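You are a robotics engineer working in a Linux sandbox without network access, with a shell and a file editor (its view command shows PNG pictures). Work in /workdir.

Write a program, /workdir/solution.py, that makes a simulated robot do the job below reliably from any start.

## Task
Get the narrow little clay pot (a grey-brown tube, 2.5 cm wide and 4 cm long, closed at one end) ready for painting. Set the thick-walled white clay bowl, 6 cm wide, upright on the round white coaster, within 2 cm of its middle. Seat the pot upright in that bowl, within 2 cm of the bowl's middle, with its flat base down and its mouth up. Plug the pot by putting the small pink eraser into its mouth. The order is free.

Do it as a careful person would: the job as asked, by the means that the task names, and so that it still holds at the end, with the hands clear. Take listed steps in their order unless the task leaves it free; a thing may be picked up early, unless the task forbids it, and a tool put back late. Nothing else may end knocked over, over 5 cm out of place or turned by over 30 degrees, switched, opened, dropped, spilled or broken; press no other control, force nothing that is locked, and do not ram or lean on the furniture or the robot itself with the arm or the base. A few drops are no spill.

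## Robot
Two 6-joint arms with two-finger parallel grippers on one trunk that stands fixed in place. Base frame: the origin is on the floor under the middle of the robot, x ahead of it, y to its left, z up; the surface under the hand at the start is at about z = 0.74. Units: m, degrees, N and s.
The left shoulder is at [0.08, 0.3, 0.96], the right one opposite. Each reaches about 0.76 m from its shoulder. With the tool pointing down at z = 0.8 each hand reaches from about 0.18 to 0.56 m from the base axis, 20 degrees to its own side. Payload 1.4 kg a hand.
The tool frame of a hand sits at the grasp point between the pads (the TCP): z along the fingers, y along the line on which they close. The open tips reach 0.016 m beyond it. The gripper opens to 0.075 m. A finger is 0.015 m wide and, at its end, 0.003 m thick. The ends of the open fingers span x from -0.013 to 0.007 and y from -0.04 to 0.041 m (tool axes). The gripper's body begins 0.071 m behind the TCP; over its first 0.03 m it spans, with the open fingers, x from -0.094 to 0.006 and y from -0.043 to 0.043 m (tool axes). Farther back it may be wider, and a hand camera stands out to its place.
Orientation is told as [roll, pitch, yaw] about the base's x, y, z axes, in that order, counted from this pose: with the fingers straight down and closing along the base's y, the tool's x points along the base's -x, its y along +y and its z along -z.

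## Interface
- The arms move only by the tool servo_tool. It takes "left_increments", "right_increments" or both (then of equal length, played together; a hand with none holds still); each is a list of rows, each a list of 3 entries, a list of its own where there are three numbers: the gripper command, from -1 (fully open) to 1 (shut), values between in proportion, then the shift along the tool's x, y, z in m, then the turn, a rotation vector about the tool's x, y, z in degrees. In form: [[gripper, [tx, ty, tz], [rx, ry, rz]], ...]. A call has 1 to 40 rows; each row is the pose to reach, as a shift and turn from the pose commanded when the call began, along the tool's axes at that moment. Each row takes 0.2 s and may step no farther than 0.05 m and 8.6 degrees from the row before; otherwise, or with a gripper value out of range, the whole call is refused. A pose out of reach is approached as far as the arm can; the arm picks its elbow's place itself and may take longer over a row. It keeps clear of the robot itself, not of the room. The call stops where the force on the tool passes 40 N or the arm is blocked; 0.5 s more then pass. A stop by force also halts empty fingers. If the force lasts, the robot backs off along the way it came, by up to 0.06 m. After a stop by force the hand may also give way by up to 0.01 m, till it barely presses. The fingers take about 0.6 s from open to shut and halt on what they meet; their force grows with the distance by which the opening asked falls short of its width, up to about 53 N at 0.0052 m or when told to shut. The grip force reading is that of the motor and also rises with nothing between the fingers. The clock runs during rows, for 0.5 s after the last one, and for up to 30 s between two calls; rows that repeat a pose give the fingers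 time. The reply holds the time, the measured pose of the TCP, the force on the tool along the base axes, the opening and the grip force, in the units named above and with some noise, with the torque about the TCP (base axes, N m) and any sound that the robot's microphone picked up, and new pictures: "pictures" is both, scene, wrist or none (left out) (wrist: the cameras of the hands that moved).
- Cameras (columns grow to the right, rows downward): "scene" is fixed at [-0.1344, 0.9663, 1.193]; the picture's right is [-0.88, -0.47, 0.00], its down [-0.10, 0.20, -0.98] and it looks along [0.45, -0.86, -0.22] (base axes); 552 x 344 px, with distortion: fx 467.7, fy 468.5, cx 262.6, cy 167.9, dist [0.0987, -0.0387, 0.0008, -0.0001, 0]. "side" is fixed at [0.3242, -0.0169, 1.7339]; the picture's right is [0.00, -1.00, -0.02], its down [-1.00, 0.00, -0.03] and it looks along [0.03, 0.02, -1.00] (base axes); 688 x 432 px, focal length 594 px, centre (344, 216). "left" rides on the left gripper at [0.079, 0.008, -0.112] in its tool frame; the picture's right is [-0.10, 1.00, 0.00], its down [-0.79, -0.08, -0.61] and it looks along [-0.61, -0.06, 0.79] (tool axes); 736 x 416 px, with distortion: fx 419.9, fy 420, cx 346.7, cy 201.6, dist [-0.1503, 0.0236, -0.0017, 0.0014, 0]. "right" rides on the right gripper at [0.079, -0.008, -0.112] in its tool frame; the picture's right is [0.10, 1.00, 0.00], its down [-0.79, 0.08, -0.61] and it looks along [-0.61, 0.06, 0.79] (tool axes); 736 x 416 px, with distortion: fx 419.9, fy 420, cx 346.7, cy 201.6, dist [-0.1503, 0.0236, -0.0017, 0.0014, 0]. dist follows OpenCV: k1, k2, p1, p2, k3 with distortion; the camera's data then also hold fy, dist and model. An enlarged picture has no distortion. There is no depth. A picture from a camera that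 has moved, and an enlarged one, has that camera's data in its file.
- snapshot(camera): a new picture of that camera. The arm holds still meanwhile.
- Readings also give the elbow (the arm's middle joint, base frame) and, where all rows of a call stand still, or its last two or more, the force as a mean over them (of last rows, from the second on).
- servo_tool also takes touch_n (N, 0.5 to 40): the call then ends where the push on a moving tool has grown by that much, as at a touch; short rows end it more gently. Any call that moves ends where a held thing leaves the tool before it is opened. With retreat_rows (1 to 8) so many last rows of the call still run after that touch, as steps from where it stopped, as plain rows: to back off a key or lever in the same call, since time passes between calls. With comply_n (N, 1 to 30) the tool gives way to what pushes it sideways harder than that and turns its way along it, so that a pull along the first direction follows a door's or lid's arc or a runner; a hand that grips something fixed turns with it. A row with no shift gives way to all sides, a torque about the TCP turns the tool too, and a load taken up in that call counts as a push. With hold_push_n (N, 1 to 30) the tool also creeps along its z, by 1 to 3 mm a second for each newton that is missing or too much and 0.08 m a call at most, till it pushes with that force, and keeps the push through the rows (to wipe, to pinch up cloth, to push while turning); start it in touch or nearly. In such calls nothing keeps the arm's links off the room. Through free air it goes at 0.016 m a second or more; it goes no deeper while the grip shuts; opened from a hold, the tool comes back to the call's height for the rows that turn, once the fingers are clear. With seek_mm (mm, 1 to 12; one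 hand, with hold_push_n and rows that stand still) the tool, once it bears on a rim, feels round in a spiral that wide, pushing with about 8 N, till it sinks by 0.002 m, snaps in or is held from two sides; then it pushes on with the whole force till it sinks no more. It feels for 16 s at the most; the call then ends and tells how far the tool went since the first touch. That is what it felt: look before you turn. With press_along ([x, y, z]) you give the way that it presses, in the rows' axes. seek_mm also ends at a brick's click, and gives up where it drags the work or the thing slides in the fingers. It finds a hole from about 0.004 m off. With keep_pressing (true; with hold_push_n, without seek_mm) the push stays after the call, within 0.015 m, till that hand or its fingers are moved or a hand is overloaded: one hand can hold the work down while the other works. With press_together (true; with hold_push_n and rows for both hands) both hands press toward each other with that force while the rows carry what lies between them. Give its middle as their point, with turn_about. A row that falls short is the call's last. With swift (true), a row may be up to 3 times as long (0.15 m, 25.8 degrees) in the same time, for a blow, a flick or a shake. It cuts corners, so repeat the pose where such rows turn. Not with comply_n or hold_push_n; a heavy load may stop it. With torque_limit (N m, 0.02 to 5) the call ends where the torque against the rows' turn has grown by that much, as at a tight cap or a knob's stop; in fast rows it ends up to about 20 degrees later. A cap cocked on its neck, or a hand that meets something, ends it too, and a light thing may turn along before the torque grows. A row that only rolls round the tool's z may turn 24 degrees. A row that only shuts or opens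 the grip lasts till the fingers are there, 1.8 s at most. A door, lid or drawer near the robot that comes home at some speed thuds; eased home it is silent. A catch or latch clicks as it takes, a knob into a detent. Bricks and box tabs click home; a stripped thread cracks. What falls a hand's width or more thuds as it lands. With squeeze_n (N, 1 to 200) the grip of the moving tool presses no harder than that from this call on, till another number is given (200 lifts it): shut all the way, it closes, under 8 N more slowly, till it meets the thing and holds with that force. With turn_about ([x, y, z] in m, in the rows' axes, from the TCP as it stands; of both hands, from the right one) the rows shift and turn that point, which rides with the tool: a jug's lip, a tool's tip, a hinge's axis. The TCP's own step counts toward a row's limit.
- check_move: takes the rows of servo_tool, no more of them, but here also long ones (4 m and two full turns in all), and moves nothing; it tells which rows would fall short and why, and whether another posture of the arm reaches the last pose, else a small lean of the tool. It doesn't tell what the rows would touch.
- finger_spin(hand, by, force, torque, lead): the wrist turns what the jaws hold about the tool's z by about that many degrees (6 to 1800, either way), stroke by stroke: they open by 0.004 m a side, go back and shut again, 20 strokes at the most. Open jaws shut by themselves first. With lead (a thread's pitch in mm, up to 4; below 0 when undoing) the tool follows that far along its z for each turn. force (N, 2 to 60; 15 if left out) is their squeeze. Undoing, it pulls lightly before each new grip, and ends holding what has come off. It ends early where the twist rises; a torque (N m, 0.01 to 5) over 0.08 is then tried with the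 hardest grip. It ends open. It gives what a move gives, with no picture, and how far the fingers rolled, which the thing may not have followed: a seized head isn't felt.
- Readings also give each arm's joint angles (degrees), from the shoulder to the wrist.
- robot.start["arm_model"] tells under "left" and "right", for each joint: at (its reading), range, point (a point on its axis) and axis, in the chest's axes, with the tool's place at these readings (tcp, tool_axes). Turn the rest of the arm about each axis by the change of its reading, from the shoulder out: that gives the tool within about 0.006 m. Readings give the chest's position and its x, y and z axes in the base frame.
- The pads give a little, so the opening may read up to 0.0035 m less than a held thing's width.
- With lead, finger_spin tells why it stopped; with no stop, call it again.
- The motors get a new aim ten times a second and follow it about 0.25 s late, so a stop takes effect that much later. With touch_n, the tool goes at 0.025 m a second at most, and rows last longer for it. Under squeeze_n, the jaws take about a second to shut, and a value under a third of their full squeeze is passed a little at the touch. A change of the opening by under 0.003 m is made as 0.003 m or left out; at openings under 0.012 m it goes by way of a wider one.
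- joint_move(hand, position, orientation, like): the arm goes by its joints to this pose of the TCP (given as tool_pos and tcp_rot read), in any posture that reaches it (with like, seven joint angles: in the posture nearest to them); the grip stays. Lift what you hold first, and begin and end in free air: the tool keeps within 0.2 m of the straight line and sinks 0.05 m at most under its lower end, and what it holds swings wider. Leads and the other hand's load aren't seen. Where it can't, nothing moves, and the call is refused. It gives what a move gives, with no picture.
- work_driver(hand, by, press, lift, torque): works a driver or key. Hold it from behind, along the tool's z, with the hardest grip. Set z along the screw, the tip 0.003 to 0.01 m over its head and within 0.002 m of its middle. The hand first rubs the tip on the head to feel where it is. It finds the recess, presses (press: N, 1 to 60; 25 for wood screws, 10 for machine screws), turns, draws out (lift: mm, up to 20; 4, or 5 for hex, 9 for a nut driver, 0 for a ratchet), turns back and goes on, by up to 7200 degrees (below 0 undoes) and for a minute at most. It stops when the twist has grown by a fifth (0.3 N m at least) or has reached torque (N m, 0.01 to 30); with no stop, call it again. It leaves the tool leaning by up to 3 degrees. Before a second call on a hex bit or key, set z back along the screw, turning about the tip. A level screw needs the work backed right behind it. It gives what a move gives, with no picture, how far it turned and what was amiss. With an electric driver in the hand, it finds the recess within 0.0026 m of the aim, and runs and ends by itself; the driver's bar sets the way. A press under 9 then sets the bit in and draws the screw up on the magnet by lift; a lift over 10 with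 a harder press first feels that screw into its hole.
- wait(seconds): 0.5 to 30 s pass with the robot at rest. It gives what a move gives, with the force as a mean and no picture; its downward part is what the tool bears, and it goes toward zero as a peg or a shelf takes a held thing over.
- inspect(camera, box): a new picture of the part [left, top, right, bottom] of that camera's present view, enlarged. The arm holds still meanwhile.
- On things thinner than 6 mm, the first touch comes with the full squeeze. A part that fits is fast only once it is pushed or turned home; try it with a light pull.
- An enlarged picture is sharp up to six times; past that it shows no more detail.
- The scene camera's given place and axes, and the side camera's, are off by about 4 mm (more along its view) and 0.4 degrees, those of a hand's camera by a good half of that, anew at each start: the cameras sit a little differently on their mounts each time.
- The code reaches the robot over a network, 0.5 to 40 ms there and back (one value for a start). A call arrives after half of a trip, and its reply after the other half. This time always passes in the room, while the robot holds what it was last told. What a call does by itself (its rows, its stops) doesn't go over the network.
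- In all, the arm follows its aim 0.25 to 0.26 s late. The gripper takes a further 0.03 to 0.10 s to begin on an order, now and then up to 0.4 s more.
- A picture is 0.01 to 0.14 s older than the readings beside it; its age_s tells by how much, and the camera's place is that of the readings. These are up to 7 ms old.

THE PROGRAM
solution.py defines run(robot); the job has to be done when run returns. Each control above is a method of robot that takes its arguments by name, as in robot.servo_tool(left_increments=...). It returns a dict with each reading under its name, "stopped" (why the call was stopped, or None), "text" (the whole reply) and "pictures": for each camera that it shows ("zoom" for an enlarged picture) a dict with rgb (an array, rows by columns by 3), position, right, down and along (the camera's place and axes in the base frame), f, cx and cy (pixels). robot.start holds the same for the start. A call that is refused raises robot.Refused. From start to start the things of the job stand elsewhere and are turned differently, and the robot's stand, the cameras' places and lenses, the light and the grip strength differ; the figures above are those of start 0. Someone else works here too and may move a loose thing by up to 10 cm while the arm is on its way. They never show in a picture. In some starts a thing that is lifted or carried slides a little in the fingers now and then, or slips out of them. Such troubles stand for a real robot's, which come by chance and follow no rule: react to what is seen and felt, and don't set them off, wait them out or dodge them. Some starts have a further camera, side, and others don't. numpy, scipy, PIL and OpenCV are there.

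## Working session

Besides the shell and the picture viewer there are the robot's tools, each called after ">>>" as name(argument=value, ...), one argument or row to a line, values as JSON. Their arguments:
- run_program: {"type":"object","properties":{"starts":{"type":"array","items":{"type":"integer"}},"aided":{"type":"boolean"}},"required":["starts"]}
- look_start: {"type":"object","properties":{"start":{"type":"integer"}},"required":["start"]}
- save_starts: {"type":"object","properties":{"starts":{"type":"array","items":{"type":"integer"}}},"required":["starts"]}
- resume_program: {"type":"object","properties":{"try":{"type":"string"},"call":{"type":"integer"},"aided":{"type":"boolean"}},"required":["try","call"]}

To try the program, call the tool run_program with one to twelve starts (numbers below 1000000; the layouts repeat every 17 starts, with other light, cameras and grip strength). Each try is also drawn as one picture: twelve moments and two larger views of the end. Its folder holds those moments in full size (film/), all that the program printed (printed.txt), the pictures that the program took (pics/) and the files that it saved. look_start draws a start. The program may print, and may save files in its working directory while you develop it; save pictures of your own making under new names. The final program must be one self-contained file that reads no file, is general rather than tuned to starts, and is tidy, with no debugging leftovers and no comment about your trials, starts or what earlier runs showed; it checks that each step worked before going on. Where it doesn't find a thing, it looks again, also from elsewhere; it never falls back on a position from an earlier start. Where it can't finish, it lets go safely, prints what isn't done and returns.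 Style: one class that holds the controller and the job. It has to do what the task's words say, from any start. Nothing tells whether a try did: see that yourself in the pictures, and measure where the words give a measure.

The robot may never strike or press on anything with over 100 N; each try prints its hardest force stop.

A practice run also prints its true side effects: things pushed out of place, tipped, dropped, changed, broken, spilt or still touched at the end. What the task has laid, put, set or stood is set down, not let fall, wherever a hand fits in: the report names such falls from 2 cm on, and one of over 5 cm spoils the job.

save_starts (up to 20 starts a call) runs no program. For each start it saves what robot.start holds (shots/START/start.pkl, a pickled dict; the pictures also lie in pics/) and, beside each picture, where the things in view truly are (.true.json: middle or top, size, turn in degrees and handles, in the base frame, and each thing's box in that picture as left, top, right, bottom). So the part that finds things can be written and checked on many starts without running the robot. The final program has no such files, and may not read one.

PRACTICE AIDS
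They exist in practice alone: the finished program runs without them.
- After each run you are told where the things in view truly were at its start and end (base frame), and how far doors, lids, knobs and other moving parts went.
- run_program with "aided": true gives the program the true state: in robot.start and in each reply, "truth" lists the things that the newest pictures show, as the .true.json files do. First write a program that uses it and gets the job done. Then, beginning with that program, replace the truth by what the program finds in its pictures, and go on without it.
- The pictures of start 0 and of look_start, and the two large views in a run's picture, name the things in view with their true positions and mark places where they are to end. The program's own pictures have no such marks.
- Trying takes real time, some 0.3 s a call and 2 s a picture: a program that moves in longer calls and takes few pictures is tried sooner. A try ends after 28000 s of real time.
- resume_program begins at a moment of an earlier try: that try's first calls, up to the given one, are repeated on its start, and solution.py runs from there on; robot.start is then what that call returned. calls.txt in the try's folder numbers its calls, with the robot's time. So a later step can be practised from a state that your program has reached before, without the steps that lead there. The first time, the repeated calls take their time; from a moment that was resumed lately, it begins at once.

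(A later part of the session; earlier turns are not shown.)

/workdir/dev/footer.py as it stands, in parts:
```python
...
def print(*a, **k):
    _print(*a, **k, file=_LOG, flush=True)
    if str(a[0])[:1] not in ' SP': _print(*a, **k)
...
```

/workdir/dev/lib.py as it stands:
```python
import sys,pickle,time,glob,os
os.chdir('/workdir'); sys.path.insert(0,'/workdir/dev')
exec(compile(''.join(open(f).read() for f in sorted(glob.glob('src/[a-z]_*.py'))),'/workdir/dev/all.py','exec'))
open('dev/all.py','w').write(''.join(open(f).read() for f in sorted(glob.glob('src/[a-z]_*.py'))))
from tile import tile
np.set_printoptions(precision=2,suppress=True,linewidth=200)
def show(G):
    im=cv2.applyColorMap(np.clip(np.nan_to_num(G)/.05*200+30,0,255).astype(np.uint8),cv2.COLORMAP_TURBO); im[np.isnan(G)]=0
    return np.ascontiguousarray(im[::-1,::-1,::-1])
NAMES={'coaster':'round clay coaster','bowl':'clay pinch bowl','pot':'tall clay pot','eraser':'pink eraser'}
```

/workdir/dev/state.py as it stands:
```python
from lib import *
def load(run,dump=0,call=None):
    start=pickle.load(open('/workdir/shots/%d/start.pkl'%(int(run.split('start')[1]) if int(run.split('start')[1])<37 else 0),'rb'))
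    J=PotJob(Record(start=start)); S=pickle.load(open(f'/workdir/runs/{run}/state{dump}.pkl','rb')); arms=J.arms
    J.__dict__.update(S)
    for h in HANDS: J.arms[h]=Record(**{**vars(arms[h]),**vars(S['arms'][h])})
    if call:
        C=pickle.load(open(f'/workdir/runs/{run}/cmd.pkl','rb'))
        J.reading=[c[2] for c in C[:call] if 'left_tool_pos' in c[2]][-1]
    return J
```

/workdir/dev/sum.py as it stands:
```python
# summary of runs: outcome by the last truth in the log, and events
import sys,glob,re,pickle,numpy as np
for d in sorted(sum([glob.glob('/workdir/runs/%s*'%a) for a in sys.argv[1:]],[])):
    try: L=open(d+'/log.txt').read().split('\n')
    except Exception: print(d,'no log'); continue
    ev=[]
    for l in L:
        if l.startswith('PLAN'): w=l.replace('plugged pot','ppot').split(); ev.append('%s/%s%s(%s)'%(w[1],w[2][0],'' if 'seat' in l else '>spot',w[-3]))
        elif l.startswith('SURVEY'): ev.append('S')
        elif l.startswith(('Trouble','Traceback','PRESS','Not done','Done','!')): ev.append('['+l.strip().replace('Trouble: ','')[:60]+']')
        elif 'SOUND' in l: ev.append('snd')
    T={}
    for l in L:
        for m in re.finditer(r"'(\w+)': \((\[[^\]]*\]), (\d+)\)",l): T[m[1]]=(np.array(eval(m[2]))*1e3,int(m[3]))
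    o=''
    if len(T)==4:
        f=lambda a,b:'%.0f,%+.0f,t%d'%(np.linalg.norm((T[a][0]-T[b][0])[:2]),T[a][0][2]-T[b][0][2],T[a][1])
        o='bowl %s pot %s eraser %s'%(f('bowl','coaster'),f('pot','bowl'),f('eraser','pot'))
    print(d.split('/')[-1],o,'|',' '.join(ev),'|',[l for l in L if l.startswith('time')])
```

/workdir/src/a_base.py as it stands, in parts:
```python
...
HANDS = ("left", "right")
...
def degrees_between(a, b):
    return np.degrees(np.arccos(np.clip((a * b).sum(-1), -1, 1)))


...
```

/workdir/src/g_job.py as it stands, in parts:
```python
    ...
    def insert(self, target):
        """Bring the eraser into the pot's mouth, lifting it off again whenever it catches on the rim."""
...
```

>>> run_program(
  starts=[3,5,6,11,0,2],
  aided=true,
)

```text
start 3: the program ran to its end; ended at 144 s after 92 calls; force stops 12, the hardest at 40 N; side effects: none; picture: runs/020_start3/film.png
truly, at the start (base frame, m): clay pinch bowl middle [0.488, 0.14, 0.751], turned -179.0 degrees; round clay coaster middle [0.508, -0.071, 0.744], turned 47.0 degrees; tall clay pot middle [0.547, -0.115, 0.752], turned -27.0 degrees; pink eraser middle [0.609, 0.091, 0.753], turned -157.0 degrees; sanding sponge middle [0.493, 0.273, 0.753]; terracotta clay pack middle [0.51, -0.2, 0.755], turned -90.0 degrees; front end flap middle [0.618, -0.341, 0.892], turned to 22.0 degrees (shut -90.0, open 22.0); round sponge middle [0.533, -0.451, 0.754]; emery cloth middle [0.591, 0.35, 0.743], its own corners [[0.541, 0.376, 0.755], [0.497, 0.304, 0.744], [0.708, 0.337, 0.745], [0.674, 0.384, 0.74]], 100% lying open; yellow slip cup middle [0.585, -0.221, 0.756], turned -90.0 degrees; paper towel middle [0.556, 0.146, 0.74], its own corners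 [[0.483, 0.225, 0.74], [0.491, 0.042, 0.74], [0.646, 0.054, 0.74], [0.61, 0.266, 0.74]], 100% lying open; clay stopper middle [0.511, 0.073, 0.748], turned -90.0 degrees; clay pack middle [0.678, -0.334, 0.774], turned -85.0 degrees; pink sponge middle [0.65, 0.435, 0.756]; paper towel middle [0.562, 0.086, 0.741], its own corners [[0.479, 0.22, 0.74], [0.502, -0.088, 0.74], [0.681, -0.007, 0.74], [0.642, 0.231, 0.741]], 100% lying open; small clay dish middle [0.56, 0.047, 0.747], turned -90.0 degrees
truly, at the end (base frame, m): clay pinch bowl middle [0.488, 0.14, 0.751], turned -178.0 degrees; round clay coaster middle [0.515, -0.068, 0.744], turned 51.0 degrees; tall clay pot middle [0.506, -0.068, 0.76], turned 62.0 degrees; pink eraser middle [0.609, 0.092, 0.753], turned -155.0 degrees; front end flap middle [0.618, -0.341, 0.892], turned to 22.0 degrees (shut -90.0, open 22.0); sanding sponge middle [0.493, 0.273, 0.753]; terracotta clay pack middle [0.51, -0.2, 0.755], turned -90.0 degrees; round sponge middle [0.533, -0.451, 0.754]; yellow slip cup middle [0.585, -0.221, 0.756], turned -90.0 degrees; emery cloth middle [0.591, 0.35, 0.743], its own corners [[0.541, 0.376, 0.755], [0.497, 0.304, 0.744], [0.708, 0.337, 0.745], [0.674, 0.384, 0.74]], 100% lying open; clay pack middle [0.678, -0.334, 0.774], turned -85.0 degrees; paper towel middle [0.556, 0.146, 0.74], its own corners [[0.483, 0.225, 0.74], [0.491, 0.042, 0.74], [0.646, 0.055, 0.74], [0.609, 0.266, 0.74]], 100% lying open; lump of soft clay middle [0.47, 0.635, 0.766]; pink sponge middle [0.65, 0.435, 0.756]; clay stopper middle [0.511, 0.073, 0.748], turned -90.0 degrees; near side flap middle [0.739, -0.226, 0.871], turned to 78.0 degrees (shut -90.0, open 78.0)
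truly, parts that move: front end flap turns from -90 (shut) to 22 (open) degrees: 22 at the start, 22 to 22 on the way, 22 at the end; near side flap turns from -90 (shut) to 78 (open) degrees: 78 at the start, 78 to 78 on the way, 78 at the end; far side flap turns from -90 (shut) to 26 (open) degrees: 26 at the start, 26 to 26 on the way, 26 at the end
Trouble: a move fell short: stopped in row 3 (right hand): the force on the tool passed its limit at 40 N (the readings are from after the stop); the commanded pose is now the measured one
Trouble: a move fell short: stopped in row 7 (right hand): the force on the tool passed its limit at 40 N (the readings are from after the stop); the commanded pose is now the measured one
Trouble: a move fell short: stopped in row 5 (right hand): the force on the tool passed its limit at 40 N (the readings are from after the stop); the commanded pose is now the measured one
Trouble: a move fell short: stopped in row 7 (right hand): the force on the tool passed its limit at 40 N (the readings are from after the stop); the commanded pose is now the measured one
Trouble: a move fell short: stopped in row 4 (right hand): the force on the tool passed its limit at 40 N (the readings are from after the stop); the commanded pose is now the measured one
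Trouble: a move fell short: stopped in row 5 (right hand): the force on the tool passed its limit at 40 N (the readings are from after the stop); the commanded pose is now the measured one
Trouble: a move fell short: stopped in row 4 (right hand): the force on the tool passed its limit at 40 N (the readings are from after the stop); the commanded pose is now the measured one
Trouble: a move fell short: stopped in row 4 (right hand): the force on the tool passed its limit at 40 N (the readings are from after the stop); the commanded pose is now the measured one
Trouble: a move fell short: stopped in row 4 (right hand): the force on the tool passed its limit at 40 N (the readings are from after the stop); the commanded pose is now the measured one
Trouble: a move fell short: stopped in row 4 (right hand): the force on the tool passed its limit at 40 N (the readings are from after the stop); the commanded pose is now the measured one
Trouble: a move fell short: stopped in row 1 (right hand): the force on the tool passed its limit at 40 N (the readings are from after the stop); the commanded pose is now the measured one
Trouble: a move fell short: stopped in row 6 (right hand): the force on the tool passed its limit at 40 N (the readings are from after the stop); the commanded pose is now the measured one
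Not done: the pot is not plugged with the eraser; the bowl is not on the coaster; the pot is not upright in the bowl
time 241 cpu 56

start 5: the program ran to its end; ended at 533 s after 356 calls; force stops 0; side effects: none; picture: runs/020_start5/film.png
truly, at the start (base frame, m): clay pinch bowl middle [0.554, 0.132, 0.751], turned 72.0 degrees; round clay coaster middle [0.58, -0.068, 0.744], turned -104.0 degrees; tall clay pot middle [0.559, -0.116, 0.76], turned -77.0 degrees; pink eraser middle [0.599, 0.194, 0.753], turned -5.0 degrees; sanding sponge middle [0.543, 0.273, 0.753]; terracotta clay pack middle [0.56, -0.2, 0.755], turned -90.0 degrees; round sponge middle [0.583, -0.451, 0.754]; front end flap middle [0.668, -0.341, 0.892], turned to 22.0 degrees (shut -90.0, open 22.0); yellow slip cup middle [0.635, -0.221, 0.756], turned -90.0 degrees; emery cloth middle [0.641, 0.35, 0.743], its own corners [[0.591, 0.376, 0.755], [0.547, 0.304, 0.744], [0.758, 0.337, 0.745], [0.724, 0.384, 0.74]], 100% lying open; paper towel middle [0.606, 0.146, 0.74], its own corners [[0.533, 0.225, 0.74], [0.541, 0.042, 0.74], [0.696, 0.054, 0.74], [0.66, 0.266, 0.74]], 100% lying open; clay stopper middle [0.561, 0.073, 0.748], turned -90.0 degrees; clay pack middle [0.728, -0.334, 0.774], turned -85.0 degrees; paper towel middle [0.612, 0.086, 0.741], its own corners [[0.528, 0.22, 0.74], [0.552, -0.088, 0.74], [0.731, -0.007, 0.74], [0.692, 0.231, 0.741]], 100% lying open; pink sponge middle [0.7, 0.435, 0.756]; small clay dish middle [0.61, 0.047, 0.747], turned -90.0 degrees
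truly, at the end (base frame, m): clay pinch bowl middle [0.582, -0.068, 0.757], turned 55.0 degrees; round clay coaster middle [0.582, -0.068, 0.744], turned -104.0 degrees; tall clay pot middle [0.582, -0.069, 0.778], turned 4.0 degrees; pink eraser middle [0.582, -0.069, 0.794], turned -13.0 degrees; sanding sponge middle [0.543, 0.273, 0.753]; terracotta clay pack middle [0.56, -0.2, 0.755], turned -90.0 degrees; front end flap middle [0.668, -0.341, 0.892], turned to 22.0 degrees (shut -90.0, open 22.0); round sponge middle [0.583, -0.451, 0.754]; emery cloth middle [0.641, 0.35, 0.743], its own corners [[0.591, 0.376, 0.755], [0.547, 0.304, 0.744], [0.758, 0.337, 0.745], [0.724, 0.384, 0.74]], 100% lying open; yellow slip cup middle [0.635, -0.221, 0.756], turned -90.0 degrees; lump of soft clay middle [0.52, 0.635, 0.766]; paper towel middle [0.606, 0.146, 0.74], its own corners [[0.533, 0.225, 0.74], [0.541, 0.042, 0.74], [0.696, 0.054, 0.74], [0.659, 0.266, 0.74]], 100% lying open; clay stopper middle [0.561, 0.073, 0.748], turned -90.0 degrees; canvas board middle [0.545, 0.63, 0.746], turned -90.0 degrees
truly, parts that move: front end flap turns from -90 (shut) to 22 (open) degrees: 22 at the start, 22 to 22 on the way, 22 at the end; near side flap turns from -90 (shut) to 78 (open) degrees: 78 at the start, 78 to 78 on the way, 78 at the end; far side flap turns from -90 (shut) to 26 (open) degrees: 26 at the start, 26 to 26 on the way, 26 at the end
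Trouble: no way was found to take the eraser
Done.
time 677 cpu 209

start 6: the program ran to its end; ended at 564 s after 397 calls; force stops 0; side effects: none; picture: runs/020_start6/film.png
truly, at the start (base frame, m): clay pinch bowl middle [0.481, 0.217, 0.751], turned -172.0 degrees; round clay coaster middle [0.518, -0.008, 0.744], turned 90.0 degrees; tall clay pot middle [0.507, -0.062, 0.76], turned -114.0 degrees; pink eraser middle [0.61, 0.181, 0.753], turned -156.0 degrees; sanding sponge middle [0.493, 0.323, 0.753]; round sponge middle [0.533, -0.401, 0.754]; front end flap middle [0.618, -0.291, 0.892], turned to 22.0 degrees (shut -90.0, open 22.0); terracotta clay pack middle [0.51, -0.15, 0.755], turned -90.0 degrees; paper towel middle [0.556, 0.196, 0.74], its own corners [[0.483, 0.275, 0.74], [0.491, 0.092, 0.74], [0.646, 0.104, 0.74], [0.61, 0.316, 0.74]], 100% lying open; clay stopper middle [0.511, 0.123, 0.748], turned -90.0 degrees; emery cloth middle [0.591, 0.4, 0.743], its own corners [[0.541, 0.426, 0.755], [0.497, 0.354, 0.744], [0.708, 0.387, 0.745], [0.674, 0.434, 0.74]], 100% lying open; yellow slip cup middle [0.585, -0.171, 0.756], turned -90.0 degrees; paper towel middle [0.562, 0.136, 0.741], its own corners [[0.478, 0.27, 0.741], [0.502, -0.038, 0.74], [0.681, 0.043, 0.74], [0.642, 0.281, 0.741]], 100% lying open; small clay dish middle [0.56, 0.097, 0.747], turned -90.0 degrees; clay pack middle [0.678, -0.284, 0.774], turned -85.0 degrees; steel modelling tool middle [0.656, 0.181, 0.743], turned 91.0 degrees
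truly, at the end (base frame, m): clay pinch bowl middle [0.517, -0.009, 0.757], turned 158.0 degrees; round clay coaster middle [0.518, -0.007, 0.744], turned 91.0 degrees; tall clay pot middle [0.518, -0.009, 0.778], turned -26.0 degrees; pink eraser middle [0.518, -0.008, 0.791], turned -133.0 degrees; sanding sponge middle [0.493, 0.323, 0.753]; front end flap middle [0.618, -0.291, 0.892], turned to 22.0 degrees (shut -90.0, open 22.0); round sponge middle [0.533, -0.401, 0.754]; terracotta clay pack middle [0.51, -0.15, 0.755], turned -90.0 degrees; emery cloth middle [0.591, 0.4, 0.743], its own corners [[0.541, 0.426, 0.755], [0.497, 0.354, 0.744], [0.708, 0.387, 0.745], [0.674, 0.434, 0.74]], 100% lying open; paper towel middle [0.556, 0.196, 0.74], its own corners [[0.483, 0.275, 0.74], [0.491, 0.092, 0.74], [0.646, 0.104, 0.74], [0.61, 0.316, 0.74]], 100% lying open; clay stopper middle [0.511, 0.123, 0.748], turned -90.0 degrees; yellow slip cup middle [0.585, -0.171, 0.756], turned -90.0 degrees; paper towel middle [0.562, 0.136, 0.741], its own corners [[0.479, 0.27, 0.74], [0.502, -0.038, 0.74], [0.681, 0.043, 0.74], [0.642, 0.281, 0.741]], 100% lying open; clay pack middle [0.678, -0.284, 0.774], turned -85.0 degrees; small clay dish middle [0.56, 0.097, 0.747], turned -90.0 degrees; steel modelling tool middle [0.656, 0.181, 0.743], turned 91.0 degrees
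truly, parts that move: front end flap turns from -90 (shut) to 22 (open) degrees: 22 at the start, 22 to 22 on the way, 22 at the end; far side flap turns from -90 (shut) to 26 (open) degrees: 26 at the start, 26 to 26 on the way, 26 at the end; near side flap turns from -90 (shut) to 78 (open) degrees: 78 at the start, 78 to 78 on the way, 78 at the end
Trouble: the bowl slipped from the fingers
Done.
time 773 cpu 209

start 11: the program ran to its end; ended at 553 s after 368 calls; force stops 0; side effects: none; picture: runs/020_start11/film.png
truly, at the start (base frame, m): clay pinch bowl middle [0.664, 0.271, 0.751], turned -166.0 degrees; round clay coaster middle [0.544, -0.007, 0.744], turned 40.0 degrees; tall clay pot middle [0.562, -0.066, 0.76], turned -84.0 degrees; pink eraser middle [0.662, 0.139, 0.753], turned 146.0 degrees; sanding sponge middle [0.543, 0.323, 0.753]; round sponge middle [0.583, -0.401, 0.754]; terracotta clay pack middle [0.56, -0.15, 0.755], turned -90.0 degrees; front end flap middle [0.668, -0.291, 0.892], turned to 22.0 degrees (shut -90.0, open 22.0); paper towel middle [0.606, 0.196, 0.74], its own corners [[0.533, 0.275, 0.74], [0.541, 0.092, 0.74], [0.696, 0.104, 0.74], [0.66, 0.316, 0.74]], 100% lying open; clay stopper middle [0.561, 0.123, 0.748], turned -90.0 degrees; emery cloth middle [0.641, 0.4, 0.743], its own corners [[0.591, 0.426, 0.755], [0.547, 0.354, 0.744], [0.758, 0.387, 0.745], [0.724, 0.434, 0.74]], 100% lying open; yellow slip cup middle [0.635, -0.171, 0.756], turned -90.0 degrees; paper towel middle [0.612, 0.136, 0.741], its own corners [[0.529, 0.27, 0.74], [0.552, -0.038, 0.74], [0.731, 0.043, 0.74], [0.692, 0.281, 0.74]], 100% lying open; small clay dish middle [0.61, 0.097, 0.747], turned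 -90.0 degrees; steel modelling tool middle [0.706, 0.181, 0.743], turned 91.0 degrees; toothpick middle [0.665, 0.093, 0.742], turned -168.0 degrees
truly, at the end (base frame, m): clay pinch bowl middle [0.543, -0.006, 0.757], turned 162.0 degrees; round clay coaster middle [0.545, -0.007, 0.744], turned 40.0 degrees; tall clay pot middle [0.543, -0.007, 0.778], turned -12.0 degrees; pink eraser middle [0.544, -0.007, 0.788], turned 150.0 degrees; sanding sponge middle [0.543, 0.323, 0.753]; round sponge middle [0.583, -0.401, 0.754]; front end flap middle [0.668, -0.291, 0.892], turned to 22.0 degrees (shut -90.0, open 22.0); terracotta clay pack middle [0.56, -0.15, 0.755], turned -90.0 degrees; emery cloth middle [0.641, 0.4, 0.743], its own corners [[0.591, 0.426, 0.755], [0.547, 0.354, 0.744], [0.758, 0.387, 0.745], [0.724, 0.434, 0.74]], 100% lying open; clay stopper middle [0.561, 0.123, 0.748], turned -90.0 degrees; paper towel middle [0.606, 0.196, 0.74], its own corners [[0.533, 0.275, 0.74], [0.541, 0.092, 0.74], [0.696, 0.104, 0.74], [0.659, 0.316, 0.74]], 100% lying open; yellow slip cup middle [0.635, -0.171, 0.756], turned -90.0 degrees; paper towel middle [0.612, 0.136, 0.741], its own corners [[0.529, 0.27, 0.74], [0.552, -0.038, 0.74], [0.731, 0.043, 0.74], [0.692, 0.281, 0.741]], 100% lying open; small clay dish middle [0.61, 0.097, 0.747], turned -90.0 degrees; lump of soft clay middle [0.52, 0.685, 0.766]
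truly, parts that move: front end flap turns from -90 (shut) to 22 (open) degrees: 22 at the start, 22 to 22 on the way, 22 at the end; far side flap turns from -90 (shut) to 26 (open) degrees: 26 at the start, 26 to 26 on the way, 26 at the end; near side flap turns from -90 (shut) to 78 (open) degrees: 78 at the start, 78 to 78 on the way, 78 at the end
Trouble: the bowl slipped from the fingers
Trouble: the bowl slipped from the fingers
Done.
time 733 cpu 236

start 0: the program ran to its end; ended at 858 s after 632 calls; force stops 0; side effects: none; picture: runs/020_start0/film.png
truly, at the start (base frame, m): clay pinch bowl middle [0.467, 0.112, 0.751], turned -90.0 degrees; round clay coaster middle [0.495, -0.015, 0.744], turned -90.0 degrees; tall clay pot middle [0.458, -0.097, 0.753], turned -170.0 degrees; pink eraser middle [0.535, 0.14, 0.753], turned -91.0 degrees; sanding sponge middle [0.443, 0.273, 0.753]; terracotta clay pack middle [0.46, -0.2, 0.755], turned -90.0 degrees; front end flap middle [0.568, -0.341, 0.892], turned to 22.0 degrees (shut -90.0, open 22.0); yellow slip cup middle [0.535, -0.221, 0.756], turned -90.0 degrees; emery cloth middle [0.541, 0.35, 0.743], its own corners [[0.491, 0.376, 0.755], [0.447, 0.304, 0.744], [0.658, 0.337, 0.745], [0.624, 0.384, 0.74]], 100% lying open; round sponge middle [0.483, -0.451, 0.754]; paper towel middle [0.506, 0.146, 0.74], its own corners [[0.433, 0.225, 0.74], [0.441, 0.042, 0.74], [0.596, 0.054, 0.74], [0.56, 0.266, 0.74]], 100% lying open; clay pack middle [0.628, -0.334, 0.774], turned -85.0 degrees; pink sponge middle [0.6, 0.435, 0.756]; clay stopper middle [0.461, 0.073, 0.748], turned -90.0 degrees; paper towel middle [0.512, 0.086, 0.741], its own corners [[0.429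, 0.22, 0.74], [0.452, -0.088, 0.74], [0.631, -0.007, 0.74], [0.592, 0.231, 0.741]], 100% lying open; near side flap middle [0.689, -0.226, 0.871], turned to 78.0 degrees (shut -90.0, open 78.0)
truly, at the end (base frame, m): clay pinch bowl middle [0.493, -0.016, 0.757], turned -70.0 degrees; round clay coaster middle [0.495, -0.016, 0.744], turned -90.0 degrees; tall clay pot middle [0.492, -0.016, 0.778], turned 171.0 degrees; pink eraser middle [0.493, -0.016, 0.79], turned -152.0 degrees; front end flap middle [0.568, -0.341, 0.892], turned to 22.0 degrees (shut -90.0, open 22.0); sanding sponge middle [0.443, 0.273, 0.753]; terracotta clay pack middle [0.46, -0.2, 0.755], turned -90.0 degrees; round sponge middle [0.483, -0.451, 0.754]; emery cloth middle [0.541, 0.35, 0.743], its own corners [[0.491, 0.376, 0.755], [0.447, 0.304, 0.744], [0.658, 0.337, 0.745], [0.624, 0.384, 0.74]], 100% lying open; yellow slip cup middle [0.535, -0.221, 0.756], turned -90.0 degrees; clay pack middle [0.628, -0.334, 0.774], turned -85.0 degrees; paper towel middle [0.507, 0.145, 0.74], its own corners [[0.435, 0.225, 0.74], [0.44, 0.043, 0.74], [0.596, 0.052, 0.74], [0.562, 0.264, 0.74]], 100% lying open; pink sponge middle [0.6, 0.435, 0.756]; clay stopper middle [0.461, 0.073, 0.748], turned -90.0 degrees; near side flap middle [0.689, -0.226, 0.871], turned to 78.0 degrees (shut -90.0, open 78.0); canvas board middle [0.445, 0.63, 0.746], turned -90.0 degrees
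truly, parts that move: front end flap turns from -90 (shut) to 22 (open) degrees: 22 at the start, 22 to 22 on the way, 22 at the end; near side flap turns from -90 (shut) to 78 (open) degrees: 78 at the start, 78 to 78 on the way, 78 at the end; far side flap turns from -90 (shut) to 26 (open) degrees: 26 at the start, 26 to 26 on the way, 26 at the end
Trouble: the eraser could not be lined up with its place
Trouble: the eraser could not be lined up with its place
Done.
time 1034 cpu 317

start 2: the program ran to its end; ended at 508 s after 343 calls; force stops 0; side effects: none; picture: runs/020_start2/film.png
truly, at the start (base frame, m): clay pinch bowl middle [0.517, 0.112, 0.751], turned -90.0 degrees; round clay coaster middle [0.545, -0.015, 0.744], turned -90.0 degrees; tall clay pot middle [0.508, -0.097, 0.753], turned -170.0 degrees; pink eraser middle [0.585, 0.14, 0.753], turned -91.0 degrees; sanding sponge middle [0.493, 0.273, 0.753]; terracotta clay pack middle [0.51, -0.2, 0.755], turned -90.0 degrees; front end flap middle [0.618, -0.341, 0.892], turned to 22.0 degrees (shut -90.0, open 22.0); round sponge middle [0.533, -0.451, 0.754]; emery cloth middle [0.591, 0.35, 0.743], its own corners [[0.541, 0.376, 0.755], [0.497, 0.304, 0.744], [0.708, 0.337, 0.745], [0.674, 0.384, 0.74]], 100% lying open; yellow slip cup middle [0.585, -0.221, 0.756], turned -90.0 degrees; paper towel middle [0.556, 0.146, 0.74], its own corners [[0.483, 0.225, 0.74], [0.491, 0.042, 0.74], [0.646, 0.054, 0.74], [0.61, 0.266, 0.74]], 100% lying open; clay stopper middle [0.511, 0.073, 0.748], turned -90.0 degrees; clay pack middle [0.678, -0.334, 0.774], turned -85.0 degrees; paper towel middle [0.562, 0.086, 0.741], its own corners [[0.479, 0.22, 0.74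], [0.502, -0.088, 0.74], [0.681, -0.007, 0.74], [0.642, 0.231, 0.741]], 100% lying open; pink sponge middle [0.65, 0.435, 0.756]; small clay dish middle [0.56, 0.047, 0.747], turned -90.0 degrees
truly, at the end (base frame, m): clay pinch bowl middle [0.545, -0.017, 0.757], turned -73.0 degrees; round clay coaster middle [0.546, -0.016, 0.744], turned -91.0 degrees; tall clay pot middle [0.544, -0.016, 0.778], turned -158.0 degrees; pink eraser middle [0.545, -0.016, 0.79], turned -139.0 degrees; sanding sponge middle [0.493, 0.273, 0.753]; front end flap middle [0.618, -0.341, 0.892], turned to 22.0 degrees (shut -90.0, open 22.0); terracotta clay pack middle [0.51, -0.2, 0.755], turned -90.0 degrees; round sponge middle [0.533, -0.451, 0.754]; emery cloth middle [0.591, 0.35, 0.743], its own corners [[0.541, 0.376, 0.755], [0.497, 0.304, 0.744], [0.708, 0.337, 0.745], [0.674, 0.384, 0.74]], 100% lying open; yellow slip cup middle [0.585, -0.221, 0.756], turned -90.0 degrees; paper towel middle [0.556, 0.146, 0.74], its own corners [[0.483, 0.225, 0.74], [0.491, 0.042, 0.74], [0.646, 0.054, 0.74], [0.61, 0.266, 0.74]], 100% lying open; clay stopper middle [0.511, 0.073, 0.748], turned -90.0 degrees; pink sponge middle [0.65, 0.435, 0.756]; clay pack middle [0.678, -0.334, 0.774], turned -85.0 degrees; canvas board middle [0.495, 0.63, 0.746], turned -90.0 degrees; paper towel middle [0.562, 0.086, 0.741], its own corners [[0.479, 0.22, 0.74], [0.502, -0.088, 0.742], [0.681, -0.007, 0.74], [0.642, 0.231, 0.741]], 100% lying open
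truly, parts that move: front end flap turns from -90 (shut) to 22 (open) degrees: 22 at the start, 22 to 22 on the way, 22 at the end; near side flap turns from -90 (shut) to 78 (open) degrees: 78 at the start, 78 to 78 on the way, 78 at the end; far side flap turns from -90 (shut) to 26 (open) degrees: 26 at the start, 26 to 26 on the way, 26 at the end
Done.
time 628 cpu 180
```

```bash
cd /workdir; python dev/sum.py 020 | cut -c1-420; grep -h SEAT runs/020*/log.txt; sed -n '/PLAN/,$p' runs/020_start3/log.txt | sed 's/  */ /g; s/\[ /[/g' | cut -c1-170 | sed -n '14,36p'
```

```text
020_start0 bowl 2,+13,t0 pot 1,+21,t1 eraser 1,+12,t1 | S pot/r>spot(0.59) eraser/l>spot(0.63) eraser/r(0.80) [the eraser could not be lined up with its place] [the eraser could not be lined up with its place] S bowl/l(1.12) ppot/r(1.16) ppot/r(1.15) [Done.] | ['time 1034 cpu 317']
020_start11 bowl 2,+13,t0 pot 1,+21,t2 eraser 1,+10,t2 | S pot/l>spot(0.11) eraser/l(0.52) bowl/l(0.58) [the bowl slipped from the fingers] S bowl/l(0.59) [the bowl slipped from the fingers] S bowl/l(1.14) ppot/l(1.13) ppot/l(1.07) [Done.] | ['time 733 cpu 236']
020_start2 bowl 1,+13,t0 pot 1,+21,t1 eraser 1,+12,t1 | S pot/r>spot(0.52) pot/r>spot(0.76) eraser/l>spot(0.52) eraser/r(0.75) bowl/l(1.09) ppot/r(1.15) ppot/r(1.14) [Done.] | ['time 628 cpu 180']
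020_start3 bowl 212,+7,t1 pot 225,+8,t91 eraser 146,-6,t0 | S pot/r>spot(-0.17) [a move fell short: stopped in row 3 (right hand): the force ] [a move fell short: stopped in row 7 (right hand): the force ] [a move fell short: stopped in row 5 (right hand): the force ] [a move fell short: stopped in row 7 (right hand): the force ] [a move fell short: stopped in row 4 (right hand): the force ] [a move fell short: stopp
020_start5 bowl 0,+13,t1 pot 1,+21,t1 eraser 0,+16,t0 | S pot/r>spot(-0.02) [no way was found to take the eraser] S eraser/l>spot(0.68) eraser/r(0.93) bowl/l>spot(0.47) bowl/r(1.12) ppot/r(1.14) ppot/r(1.10) [Done.] | ['time 677 cpu 209']
020_start6 bowl 2,+13,t0 pot 1,+21,t3 eraser 1,+13,t3 | S pot/l>spot(0.52) eraser/l(0.58) bowl/l(0.69) [the bowl slipped from the fingers] S bowl/l(1.17) ppot/l(1.11) ppot/l(1.11) [Done.] | ['time 773 cpu 209']
 SEAT used [0. 0. 0.] base [-0.4  0.8  9.8] lean [-5.9 -8.4] true tilt 10 bowl yaw -69.0
 SEAT used [-2.2 -1.8  0. ] base [-1.  -0.6 11.4] lean [0.7 1.2] true tilt 1 bowl yaw -70.0
 SEAT used [0. 0. 0.] base [ 1.  -1.3 10.1] lean [-4.2 10. ] true tilt 11 bowl yaw 163.0
 SEAT used [-0.3  1.8  0. ] base [-0.3  0.5 11.4] lean [ 2.2 -0.2] true tilt 2 bowl yaw 162.0
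 SEAT used [0. 0. 0.] base [ -18.7 -423.3   11.6] lean [-28.7 -49.6] true tilt 89 bowl yaw -90.0
 SEAT used [0. 0. 0.] base [-0.5  0.3 10.6] lean [-6.5 -4.4] true tilt 10 bowl yaw -73.0
 SEAT used [-2.5 -1.1  0. ] base [-0.6 -0.7 10.2] lean [-0.1  0.5] true tilt 1 bowl yaw -73.0
 SEAT used [0. 0. 0.] base [-0.6 -0.5 10. ] lean [10.1 -1.4] true tilt 11 bowl yaw 54.0
 SEAT used [ 2.6 -0.9  0. ] base [-0.1 -0.8 10.6] lean [ 1.4 -0.6] true tilt 1 bowl yaw 55.0
 SEAT used [0. 0. 0.] base [ 1.2 -0.3 10.2] lean [-3.   8.8] true tilt 10 bowl yaw 158.0
 SEAT used [0.3 2.5 0. ] base [-0.4 -0.2 10.9] lean [1.2 2. ] true tilt 3 bowl yaw 158.0
 glide r to [538.6 -120. 24.2] by [0.1 2.2 -19.1] miss [0.7 -1.3 0.6] 0.3 F [0.1 -0.5 2.1] w 40.7 
 settle r by [0.1 2.2 -19.1] miss [-0.2 -0.1 0.9] 0.8 calls 5
 look r [0.3 0.1 0.2] 0.0 
 fit#3 pot share 0.74 n 72 moved [0.7 1.2 0.2] turned 0.7 tilt 90.0 base [525.9 -136.7 12.6]
 fingers r 0.0 -> 24.6 force 16.4 
 glide r to [539. -121. 46.2] by [0. 0. 20.] miss [2.1 0.6 3.1] 1.0 F [3.9 1.1 -1.3] w 24.6 
 PICKED
 look r [-0.1 0.3 -0.2] 0.0 {'pot': ([0.549, -0.113, 0.775], 87)}
 fit#4 pot share 0.79 n 141 moved [-2.2 -1.6 0.7] turned 1.6 tilt 87.5 base [527. -138. 35.3]
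 dest None [581.7 -51. 752.4] score 0.50 z [0.44, -0.07, -0.9] free 22.7
 glide r to [540.9 -120. 76.8] by [0. 0. 27.8] miss [-0.2 0.8 -1.2] 0.3 F [-0.3 -0.7 -2.4] w 24.6 
 glide r to [600.3 -65.3 76.8] by [59.6 53.9 1.2] miss [-0.3 -2.4 -3.7] 0.7 F [5.3 1.4 0.7] w 24.6 
 glide r to [600.3 -65.3 46.8] by [0.3 2.4 -26.3] miss [-6.3 -4.3 -17.5] 2.0 F [9.7 4.6 -1.6] w 24.6 
 outlook (array([516.9, 174.2, 913.5]), array([0.2, -0.6, -0.8]))
 glide l to [516.9 174.2 173.5] by [188.8 -163. -70.2] miss [-0.7 2.9 0.6] 0.4 F [-4.6 1.3 -1.3] w 74.8 
 look r [0.3 -5. -1.7] 0.4 l [1.1 3. -0.6] 0.6 {'pot': ([0.601, -0.064, 0.755], 91)}
 fit#5 pot share 0.72 n 260 moved [0.1 -0.9 -0.5] turned 0.7 tilt 91.3 base [575.2 -61.5 15.2]
 glide r to [600.7 -64.1 30.1] by [6.5 10.5 2.4] miss [6.1 2. 14.2] 2.1 F [-13.3 -7.6 1.3] w 24.6 
 settle r by [6.5 10.5 2.4] miss [-1. -0.9 0.8] 0.9 calls 6
 look r [-3.7 -1. 0.2] 0.1 l [-0.6 0.7 -0. ] 0.1 {'pot': ([0.6, -0.055, 0.759], 91)}
 fit#7 pot share 0.72 n 258 moved [-2.4 -0.2 1. ] turned 0.3 tilt 91.5 base [574.4 -53.3 19.7]
Trouble: a move fell short: stopped in row 3 (right hand): the force on the tool passed its limit at 40 N (the readings are from after the stop); the commanded pose is no
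 glide r to [598. -67.3 55.6] by [0. 0. 30.] miss [-2.8 -0.6 -3. ] 0.1 F [13.7 6.6 -1.1] w 24.5 stopped in row 7 (right hand): the force on the tool passed its limit at 4
```

View /workdir/runs/020_start3/film.png

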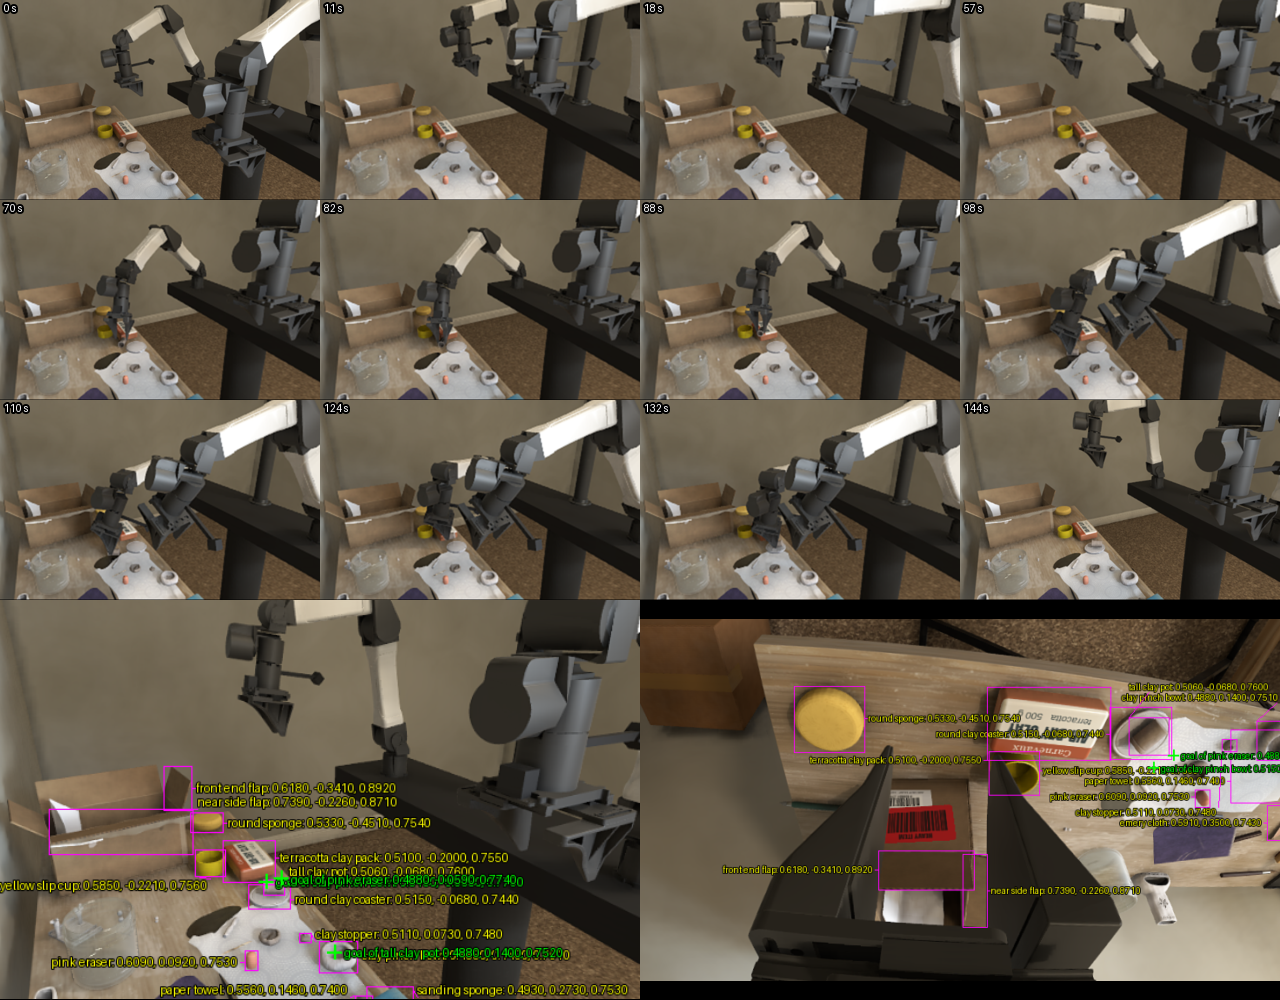

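```bash
cd /workdir; cat > dev/calls.py <<'E'
import pickle,numpy as np,sys
np.set_printoptions(precision=1,suppress=True,linewidth=200)
C=pickle.load(open('/workdir/runs/%s/cmd.pkl'%sys.argv[1],'rb')); h=sys.argv[2]
for i in range(int(sys.argv[3])-1,min(int(sys.argv[4]),len(C))):
    n,a,r=C[i]
    if n!='servo_tool' or h+'_increments' not in a: continue
    row=a[h+'_increments'][-1]
    extra=[l[:110] for l in r['text'].split('\n') if ':' not in l[:24] and 'allow a turn' not in l]
    print(i+1,len(a[h+'_increments']),np.array(row[1])*1e3,np.array(row[2]),np.array(r[h+'_tool_pos'])*1e3,np.delete(r[h+'_joint angles'],2),np.array(r[h+'_wrist_force']),r['clock'],*extra)
E
python dev/calls.py 020_start3 right 50 84 | sed 's/  */ /g; s/\[ /[/g'
```

```text
51 1 [-5.1 -2.3 -5.4] [0.6 -0.4 0.1] [550.3 -97.5 777.1] [20.7 50.9 81.2 19.2 76.4 -33.2] [0.3 -0.6 -0.9] 80.3
52 3 [0. 0. 0.] [0 0 0] [550.1 -97.4 776.8] [20.7 51. 81.2 19.2 76.4 -33.2] [0.1 0.1 1. ] 82.4
53 5 [-16.9 -5.5 -24. ] [0.6 -0.8 -0.2] [552.1 -96.8 800.5] [20.7 48.2 80.8 21.4 76.2 -33.2] [3.9 1.1 -1.3] 84.0
56 3 [-18.7 -4.8 -26.3] [0.5 -1.1 -0.2] [551.8 -96. 827.1] [20.8 45.9 78.4 26.3 76.2 -33.2] [-0.3 -0.7 -2.4] 87.9
57 17 [-56.8 -15.4 53.4] [29.1 -3.1 80. ] [613.3 -44. 827. ] [25.8 67.5 38.1 45.8 105.3 52.7] [5.3 1.4 0.7] 91.8
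58 4 [17.3 -9.8 27.7] [0.3 0.2 -0.1] [607.7 -45.9 782.4] [25.8 69.2 44.2 39.3 105.3 53. ] [9.7 4.6 -1.6] 93.2
64 5 [8.7 5. 9.8] [1.1 1. -0.3] [619.4 -32.8 800.5] [26.5 72.3 34.7 43.7 105.6 53.5] [-13.3 -7.6 1.3] 102.7
65 5 [1.9 -2.5 0.5] [-0.1 0.7 -0.3] [612.3 -35.5 781.7] [26.5 74. 34.7 44.3 105.3 53.5] [-3.7 -3.3 0.7] 104.2
66 3 [-9.2 6.5 -10.4] [-1.1 -1. 0.9] [613.5 -35.4 789.8] [26.5 73.3 34.3 45.1 105.3 53.9] [-11.3 -5.6 -1.2] 105.3
67 3 [8.8 -6.8 11.7] [0.7 1. -1.7] [612.3 -36.9 780.6] [26.4 74.1 34.8 44.1 105.3 52.7] [8.2 4. 3.2] 106.5
68 3 [-8.6 6.9 -11.7] [-1. -0.7 1.7] [611.8 -35.9 784.3] [26.4 73.7 34.7 44.7 104.8 53.5] [3.2 2. -1.7] 107.6
69 2 [3.3 -3.6 6. ] [0.3 0.3 -0.9] [612.6 -35.8 785.8] [26.3 73.4 35.1 44.2 104.7 53. ] [-7.9 -3.8 -1.7] 108.6
74 3 [1.3 -1. 8.9] [1.2 0.1 0.6] [615.3 -37.2 780.3] [26.2 75.3 32.4 45.3 105.2 53.7] [-6.3 -2.9 -4.2] 114.8 stopped in row 3 (right hand): the force on the tool passed its limit at 40 N (the readings are from after the
75 7 [-12.6 5.3 -22.3] [0.3 0.3 -0.1] [612.4 -38. 807.2] [26.2 72.4 32.1 48.5 105.1 53.7] [13.7 6.6 -1.1] 117.0 stopped in row 7 (right hand): the force on the tool passed its limit at 40 N (the readings are from after the
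76 5 [-12.9 5.4 -22.2] [0.2 0.2 -0.2] [593.1 -47.3 801.2] [26.2 72.1 32.7 53.4 105. 53.8] [-4.6 -2.3 -4.1] 118.4 stopped in row 5 (right hand): the force on the tool passed its limit at 40 N (the readings are from after the
77 7 [-11.6 3.3 -23.4] [0.2 0.2 -0.2] [589.3 -48.7 822.3] [26.3 70.3 31.3 56.9 105.1 53.7] [-3. -0.9 -1.9] 120.2 stopped in row 7 (right hand): the force on the tool passed its limit at 40 N (the readings are from after the
78 5 [-11.7 2.8 -23.5] [0.3 0.2 -0.2] [573.1 -56.4 806.8] [26.2 71.5 31.4 60.3 104.9 53.7] [3.9 2.6 -1.7] 121.4 stopped in row 4 (right hand): the force on the tool passed its limit at 40 N (the readings are from after the
79 5 [-10.4 1.1 -24.4] [0.3 0.2 -0.2] [561.8 -62. 813.5] [26.2 70.5 31.3 64. 104.8 53.8] [5.3 2.8 -1.4] 122.8 stopped in row 5 (right hand): the force on the tool passed its limit at 40 N (the readings are from after the
80 5 [-9.7 -0.1 -24.8] [0.3 0.1 -0.2] [551.4 -66.9 812.1] [26.2 70.8 30.8 67.1 104.7 53.8] [11. 5.8 -1.3] 124.0 stopped in row 4 (right hand): the force on the tool passed its limit at 40 N (the readings are from after the
81 5 [-8.8 -1.3 -25.3] [0.3 0.1 -0.2] [550.1 -67.2 812.9] [26.3 70.6 31. 67.3 104.9 53.7] [6. 2.1 -2.1] 125.3 stopped in row 4 (right hand): the force on the tool passed its limit at 40 N (the readings are from after the
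82 5 [-8.8 -1.4 -25.3] [0.3 0.1 -0.2] [551.1 -67.6 816.2] [26.2 70.4 30.8 67.4 104.8 53.7] [7.1 3.6 -1.8] 126.6 stopped in row 4 (right hand): the force on the tool passed its limit at 40 N (the readings are from after the
83 5 [-8.8 -1.4 -25.2] [0.3 0.1 -0.2] [549.7 -68.4 814.3] [26.2 70.2 31.5 67.3 104.8 53.7] [-6. -3.5 -2.8] 127.8 stopped in row 4 (right hand): the force on the tool passed its limit at 40 N (the readings are from after the
84 4 [41.2 28.8 8.5] [-0.1 0.5 0.1] [518.8 -34.3 784.9] [30.9 73. 32.4 67.9 105.1 58.5] [-27.6 -17.1 -4.2] 129.2
```

```bash
cd /workdir; cat > /tmp/t1.py <<'E'
import sys; sys.path.insert(0,'/workdir/dev')
from state import *
J=load('020_start3',0); arm=J.arms['right']
b,s,e,pj=arm.points[:4]; print('bend at start',degrees_between(e-s,pj-e),np.degrees(arm.at), np.linalg.norm(e-s),np.linalg.norm(pj-e))
D=[]
for f in sorted(glob.glob('runs/0[12]*/cmd.pkl')):
    for n,a,r in pickle.load(open(f,'rb')):
        if n=='servo_tool':
            for h in HANDS:
                if h+'_increments' in a: D.append((r[h+'_joint angles'][3],np.linalg.norm(r[h+'_wrist_force']),bool(r['stopped'])))
D=np.array(D)
for lo in range(25,125,5):
    m=(D[:,0]>=lo)&(D[:,0]<lo+5)
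    if m.any(): print(lo,m.sum(),np.percentile(D[m,1],[50,90,100]),D[m,2].sum())
E
python /tmp/t1.py; sed -n '/PLAN eraser right/,$p' runs/020_start0/log.txt | grep -v "glide" | sed 's/  */ /g; s/\[ /[/g' | cut -c1-170 | sed -n '12,48p'
```

```text
bend at start 89.31776990779257 [-0.23 26.84 93.45 59.56 90.04 -0.3 ] 0.2640381790574992 0.25223695209068797
25 3 [10.75 12.52 12.96] 0.0
30 23 [ 7.49 15.35 32.74] 12.0
35 29 [ 7.31 11.74 12.71] 0.0
40 87 [ 5.05  9.77 16.38] 0.0
45 282 [ 5.14  9.4  15.23] 0.0
50 340 [ 4.54  8.05 13.95] 0.0
55 298 [ 5.49  9.39 14.51] 0.0
60 331 [ 4.52  9.78 14.27] 0.0
65 558 [ 4.35  7.29 12.2 ] 3.0
70 431 [ 3.62  7.7  11.59] 2.0
75 317 [ 4.25  7.4  11.25] 1.0
80 161 [ 3.59  6.17 10.89] 0.0
85 241 [3.39 5.57 8.07] 0.0
90 370 [3.3  5.3  9.27] 0.0
95 166 [2.72 5.94 9.45] 0.0
100 47 [2.86 5.03 6.41] 0.0
105 116 [2.39 4.4  6.02] 1.0
110 95 [2.33 4.69 8.35] 0.0
115 44 [2.66 4.71 7.91] 0.0
120 32 [2.57 3.91 4.73] 0.0
 PICKED
 look r [-0.2 0.1 0.7] 0.1 {'eraser': ([0.565, 0.04, 0.774], 1)}
 fit#23 eraser share 0.91 n 43 moved [1.7 1.7 -0.8] turned 3.5 tilt 3.5 base [572.7 34. 19.5]
 dest pot [586.8 -61.4 771.7] score 1.02 z [0.48, 0.18, -0.86] free 10.4
 outlook (array([529.8, 143.3, 929.7]), array([0.2, -0.6, -0.8]))
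 look r [-0.5 1.5 -0.2] 0.3 l [-0. -0.1 0.1] 0.1 {'eraser': ([0.576, -0.051, 0.815], 4)}
 fit#24 eraser share 0.76 n 86 moved [-2.9 -0.4 1.8] turned 0.8 tilt 1.9 base [580.2 -59.7 61.9]
 fit#26 pot share 0.70 n 309 moved [-0. -0. 0.6] turned 0.2 tilt 0.2 base [586.7 -61.4 0.6]
 settle r by [5.9 -1.6 0.5] miss [0.1 -0.1 0. ] 0.7 calls 3
 look r [-0.4 0. -0.8] 0.2 l [0. -0. 0.] 0.0 {'eraser': ([0.582, -0.054, 0.815], 3)}
 fit#28 eraser share 0.76 n 84 moved [0.4 -0.7 0.4] turned 0.7 tilt 1.2 base [586.8 -62.5 62.2]
 fit#30 pot share 0.71 n 296 moved [-0. -0. 0.6] turned 0.2 tilt 0.2 base [586.6 -61.4 0.6]
 settle r by [-0.3 0.8 -17.8] miss [-0.1 0.1 0.1] 0.3 calls 8
 look r [-1.2 -0.5 -1.2] 0.2 l [0. 0. -0.] 0.0 {'eraser': ([0.581, -0.053, 0.796], 2)}
 fit#32 eraser share 0.80 n 86 moved [-0.2 0.2 -0.9] turned 1.0 tilt 1.2 base [585.1 -61.7 42.6]
 fit#34 pot share 0.74 n 249 moved [-0. -0.1 0.5] turned 0.3 tilt 0.3 base [586.6 -61.4 0.5]
 settle r by [1.3 -0. 1.8] miss [-0.3 1.1 0.6] 0.6 calls 8
 look r [0.8 -2. -0.4] 0.2 l [0. -0.1 -0. ] 0.0 {'eraser': ([0.583, -0.054, 0.799], 1)}
 fit#36 eraser share 0.76 n 82 moved [-0.1 0.1 1.1] turned 1.8 tilt 1.2 base [587.4 -62.5 45.8]
 fit#38 pot share 0.74 n 262 moved [-0. 0.1 0.6] turned 0.3 tilt 0.3 base [586.5 -61.4 0.6]
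 settle r by [-0.1 1.3 -1. ] miss [0.2 0. -0.1] 2.3 calls 8
 look r [0.4 -0.7 0.1] 0.1 l [0. 0. 0.] 0.0 {'eraser': ([0.584, -0.055, 0.797], 1)}
 fit#40 eraser share 0.75 n 84 moved [0.6 -1.7 -0.5] turned 0.4 tilt 1.1 base [588.6 -63.6 44.4]
 fit#42 pot share 0.74 n 259 moved [-0.1 -0. 0.6] turned 0.3 tilt 0.3 base [586.5 -61.4 0.6]
 settle r by [-1.4 2.6 0.4] miss [0.1 -2. 0.5] 2.9 calls 8
 look r [-0.5 2. -0.1] 0.6 l [0. -0. 0.] 0.0 {'eraser': ([0.581, -0.051, 0.798], 2)}
 fit#44 eraser share 0.82 n 82 moved [-0.6 0.9 0. ] turned 0.7 tilt 0.9 base [585.8 -59.7 45.1]
 fit#46 pot share 0.75 n 255 moved [-0. -0. 0.6] turned 0.3 tilt 0.3 base [586.5 -61.4 0.6]
 settle r by [0.9 -1.3 -0.4] miss [-1.1 -0.9 -0.8] 1.1 calls 8
 look r [-0.3 0.5 0. ] 0.3 l [0. -0.1 0. ] 0.0 {'eraser': ([0.581, -0.052, 0.797], 2)}
 fit#48 eraser share 0.81 n 82 moved [0. 0.4 0.2] turned 0.5 tilt 0.6 base [585.5 -61.1 44.1]
 fit#50 pot share 0.73 n 254 moved [0. -0.1 0.5] turned 0.3 tilt 0.3 base [586.5 -61.4 0.5]
 settle r by [1.5 -0.2 0.5] miss [-1.1 -1.2 -0.4] 2.0 calls 8
 look r [-0.4 1.4 0. ] 0.1 l [-0.1 -0.1 -0.1] 0.1 {'eraser': ([0.582, -0.054, 0.797], 2)}
 fit#52 eraser share 0.80 n 84 moved [0.5 -1.5 0.1] turned 0.4 tilt 1.3 base [586.3 -62.7 44.4]
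 fit#54 pot share 0.73 n 258 moved [-0.1 0.1 0.6] turned 0.3 tilt 0.3 base [586.4 -61.4 0.6]
 settle r by [0.8 1.8 0.3] miss [-0. 0.3 0.1] 0.5 calls 8
```

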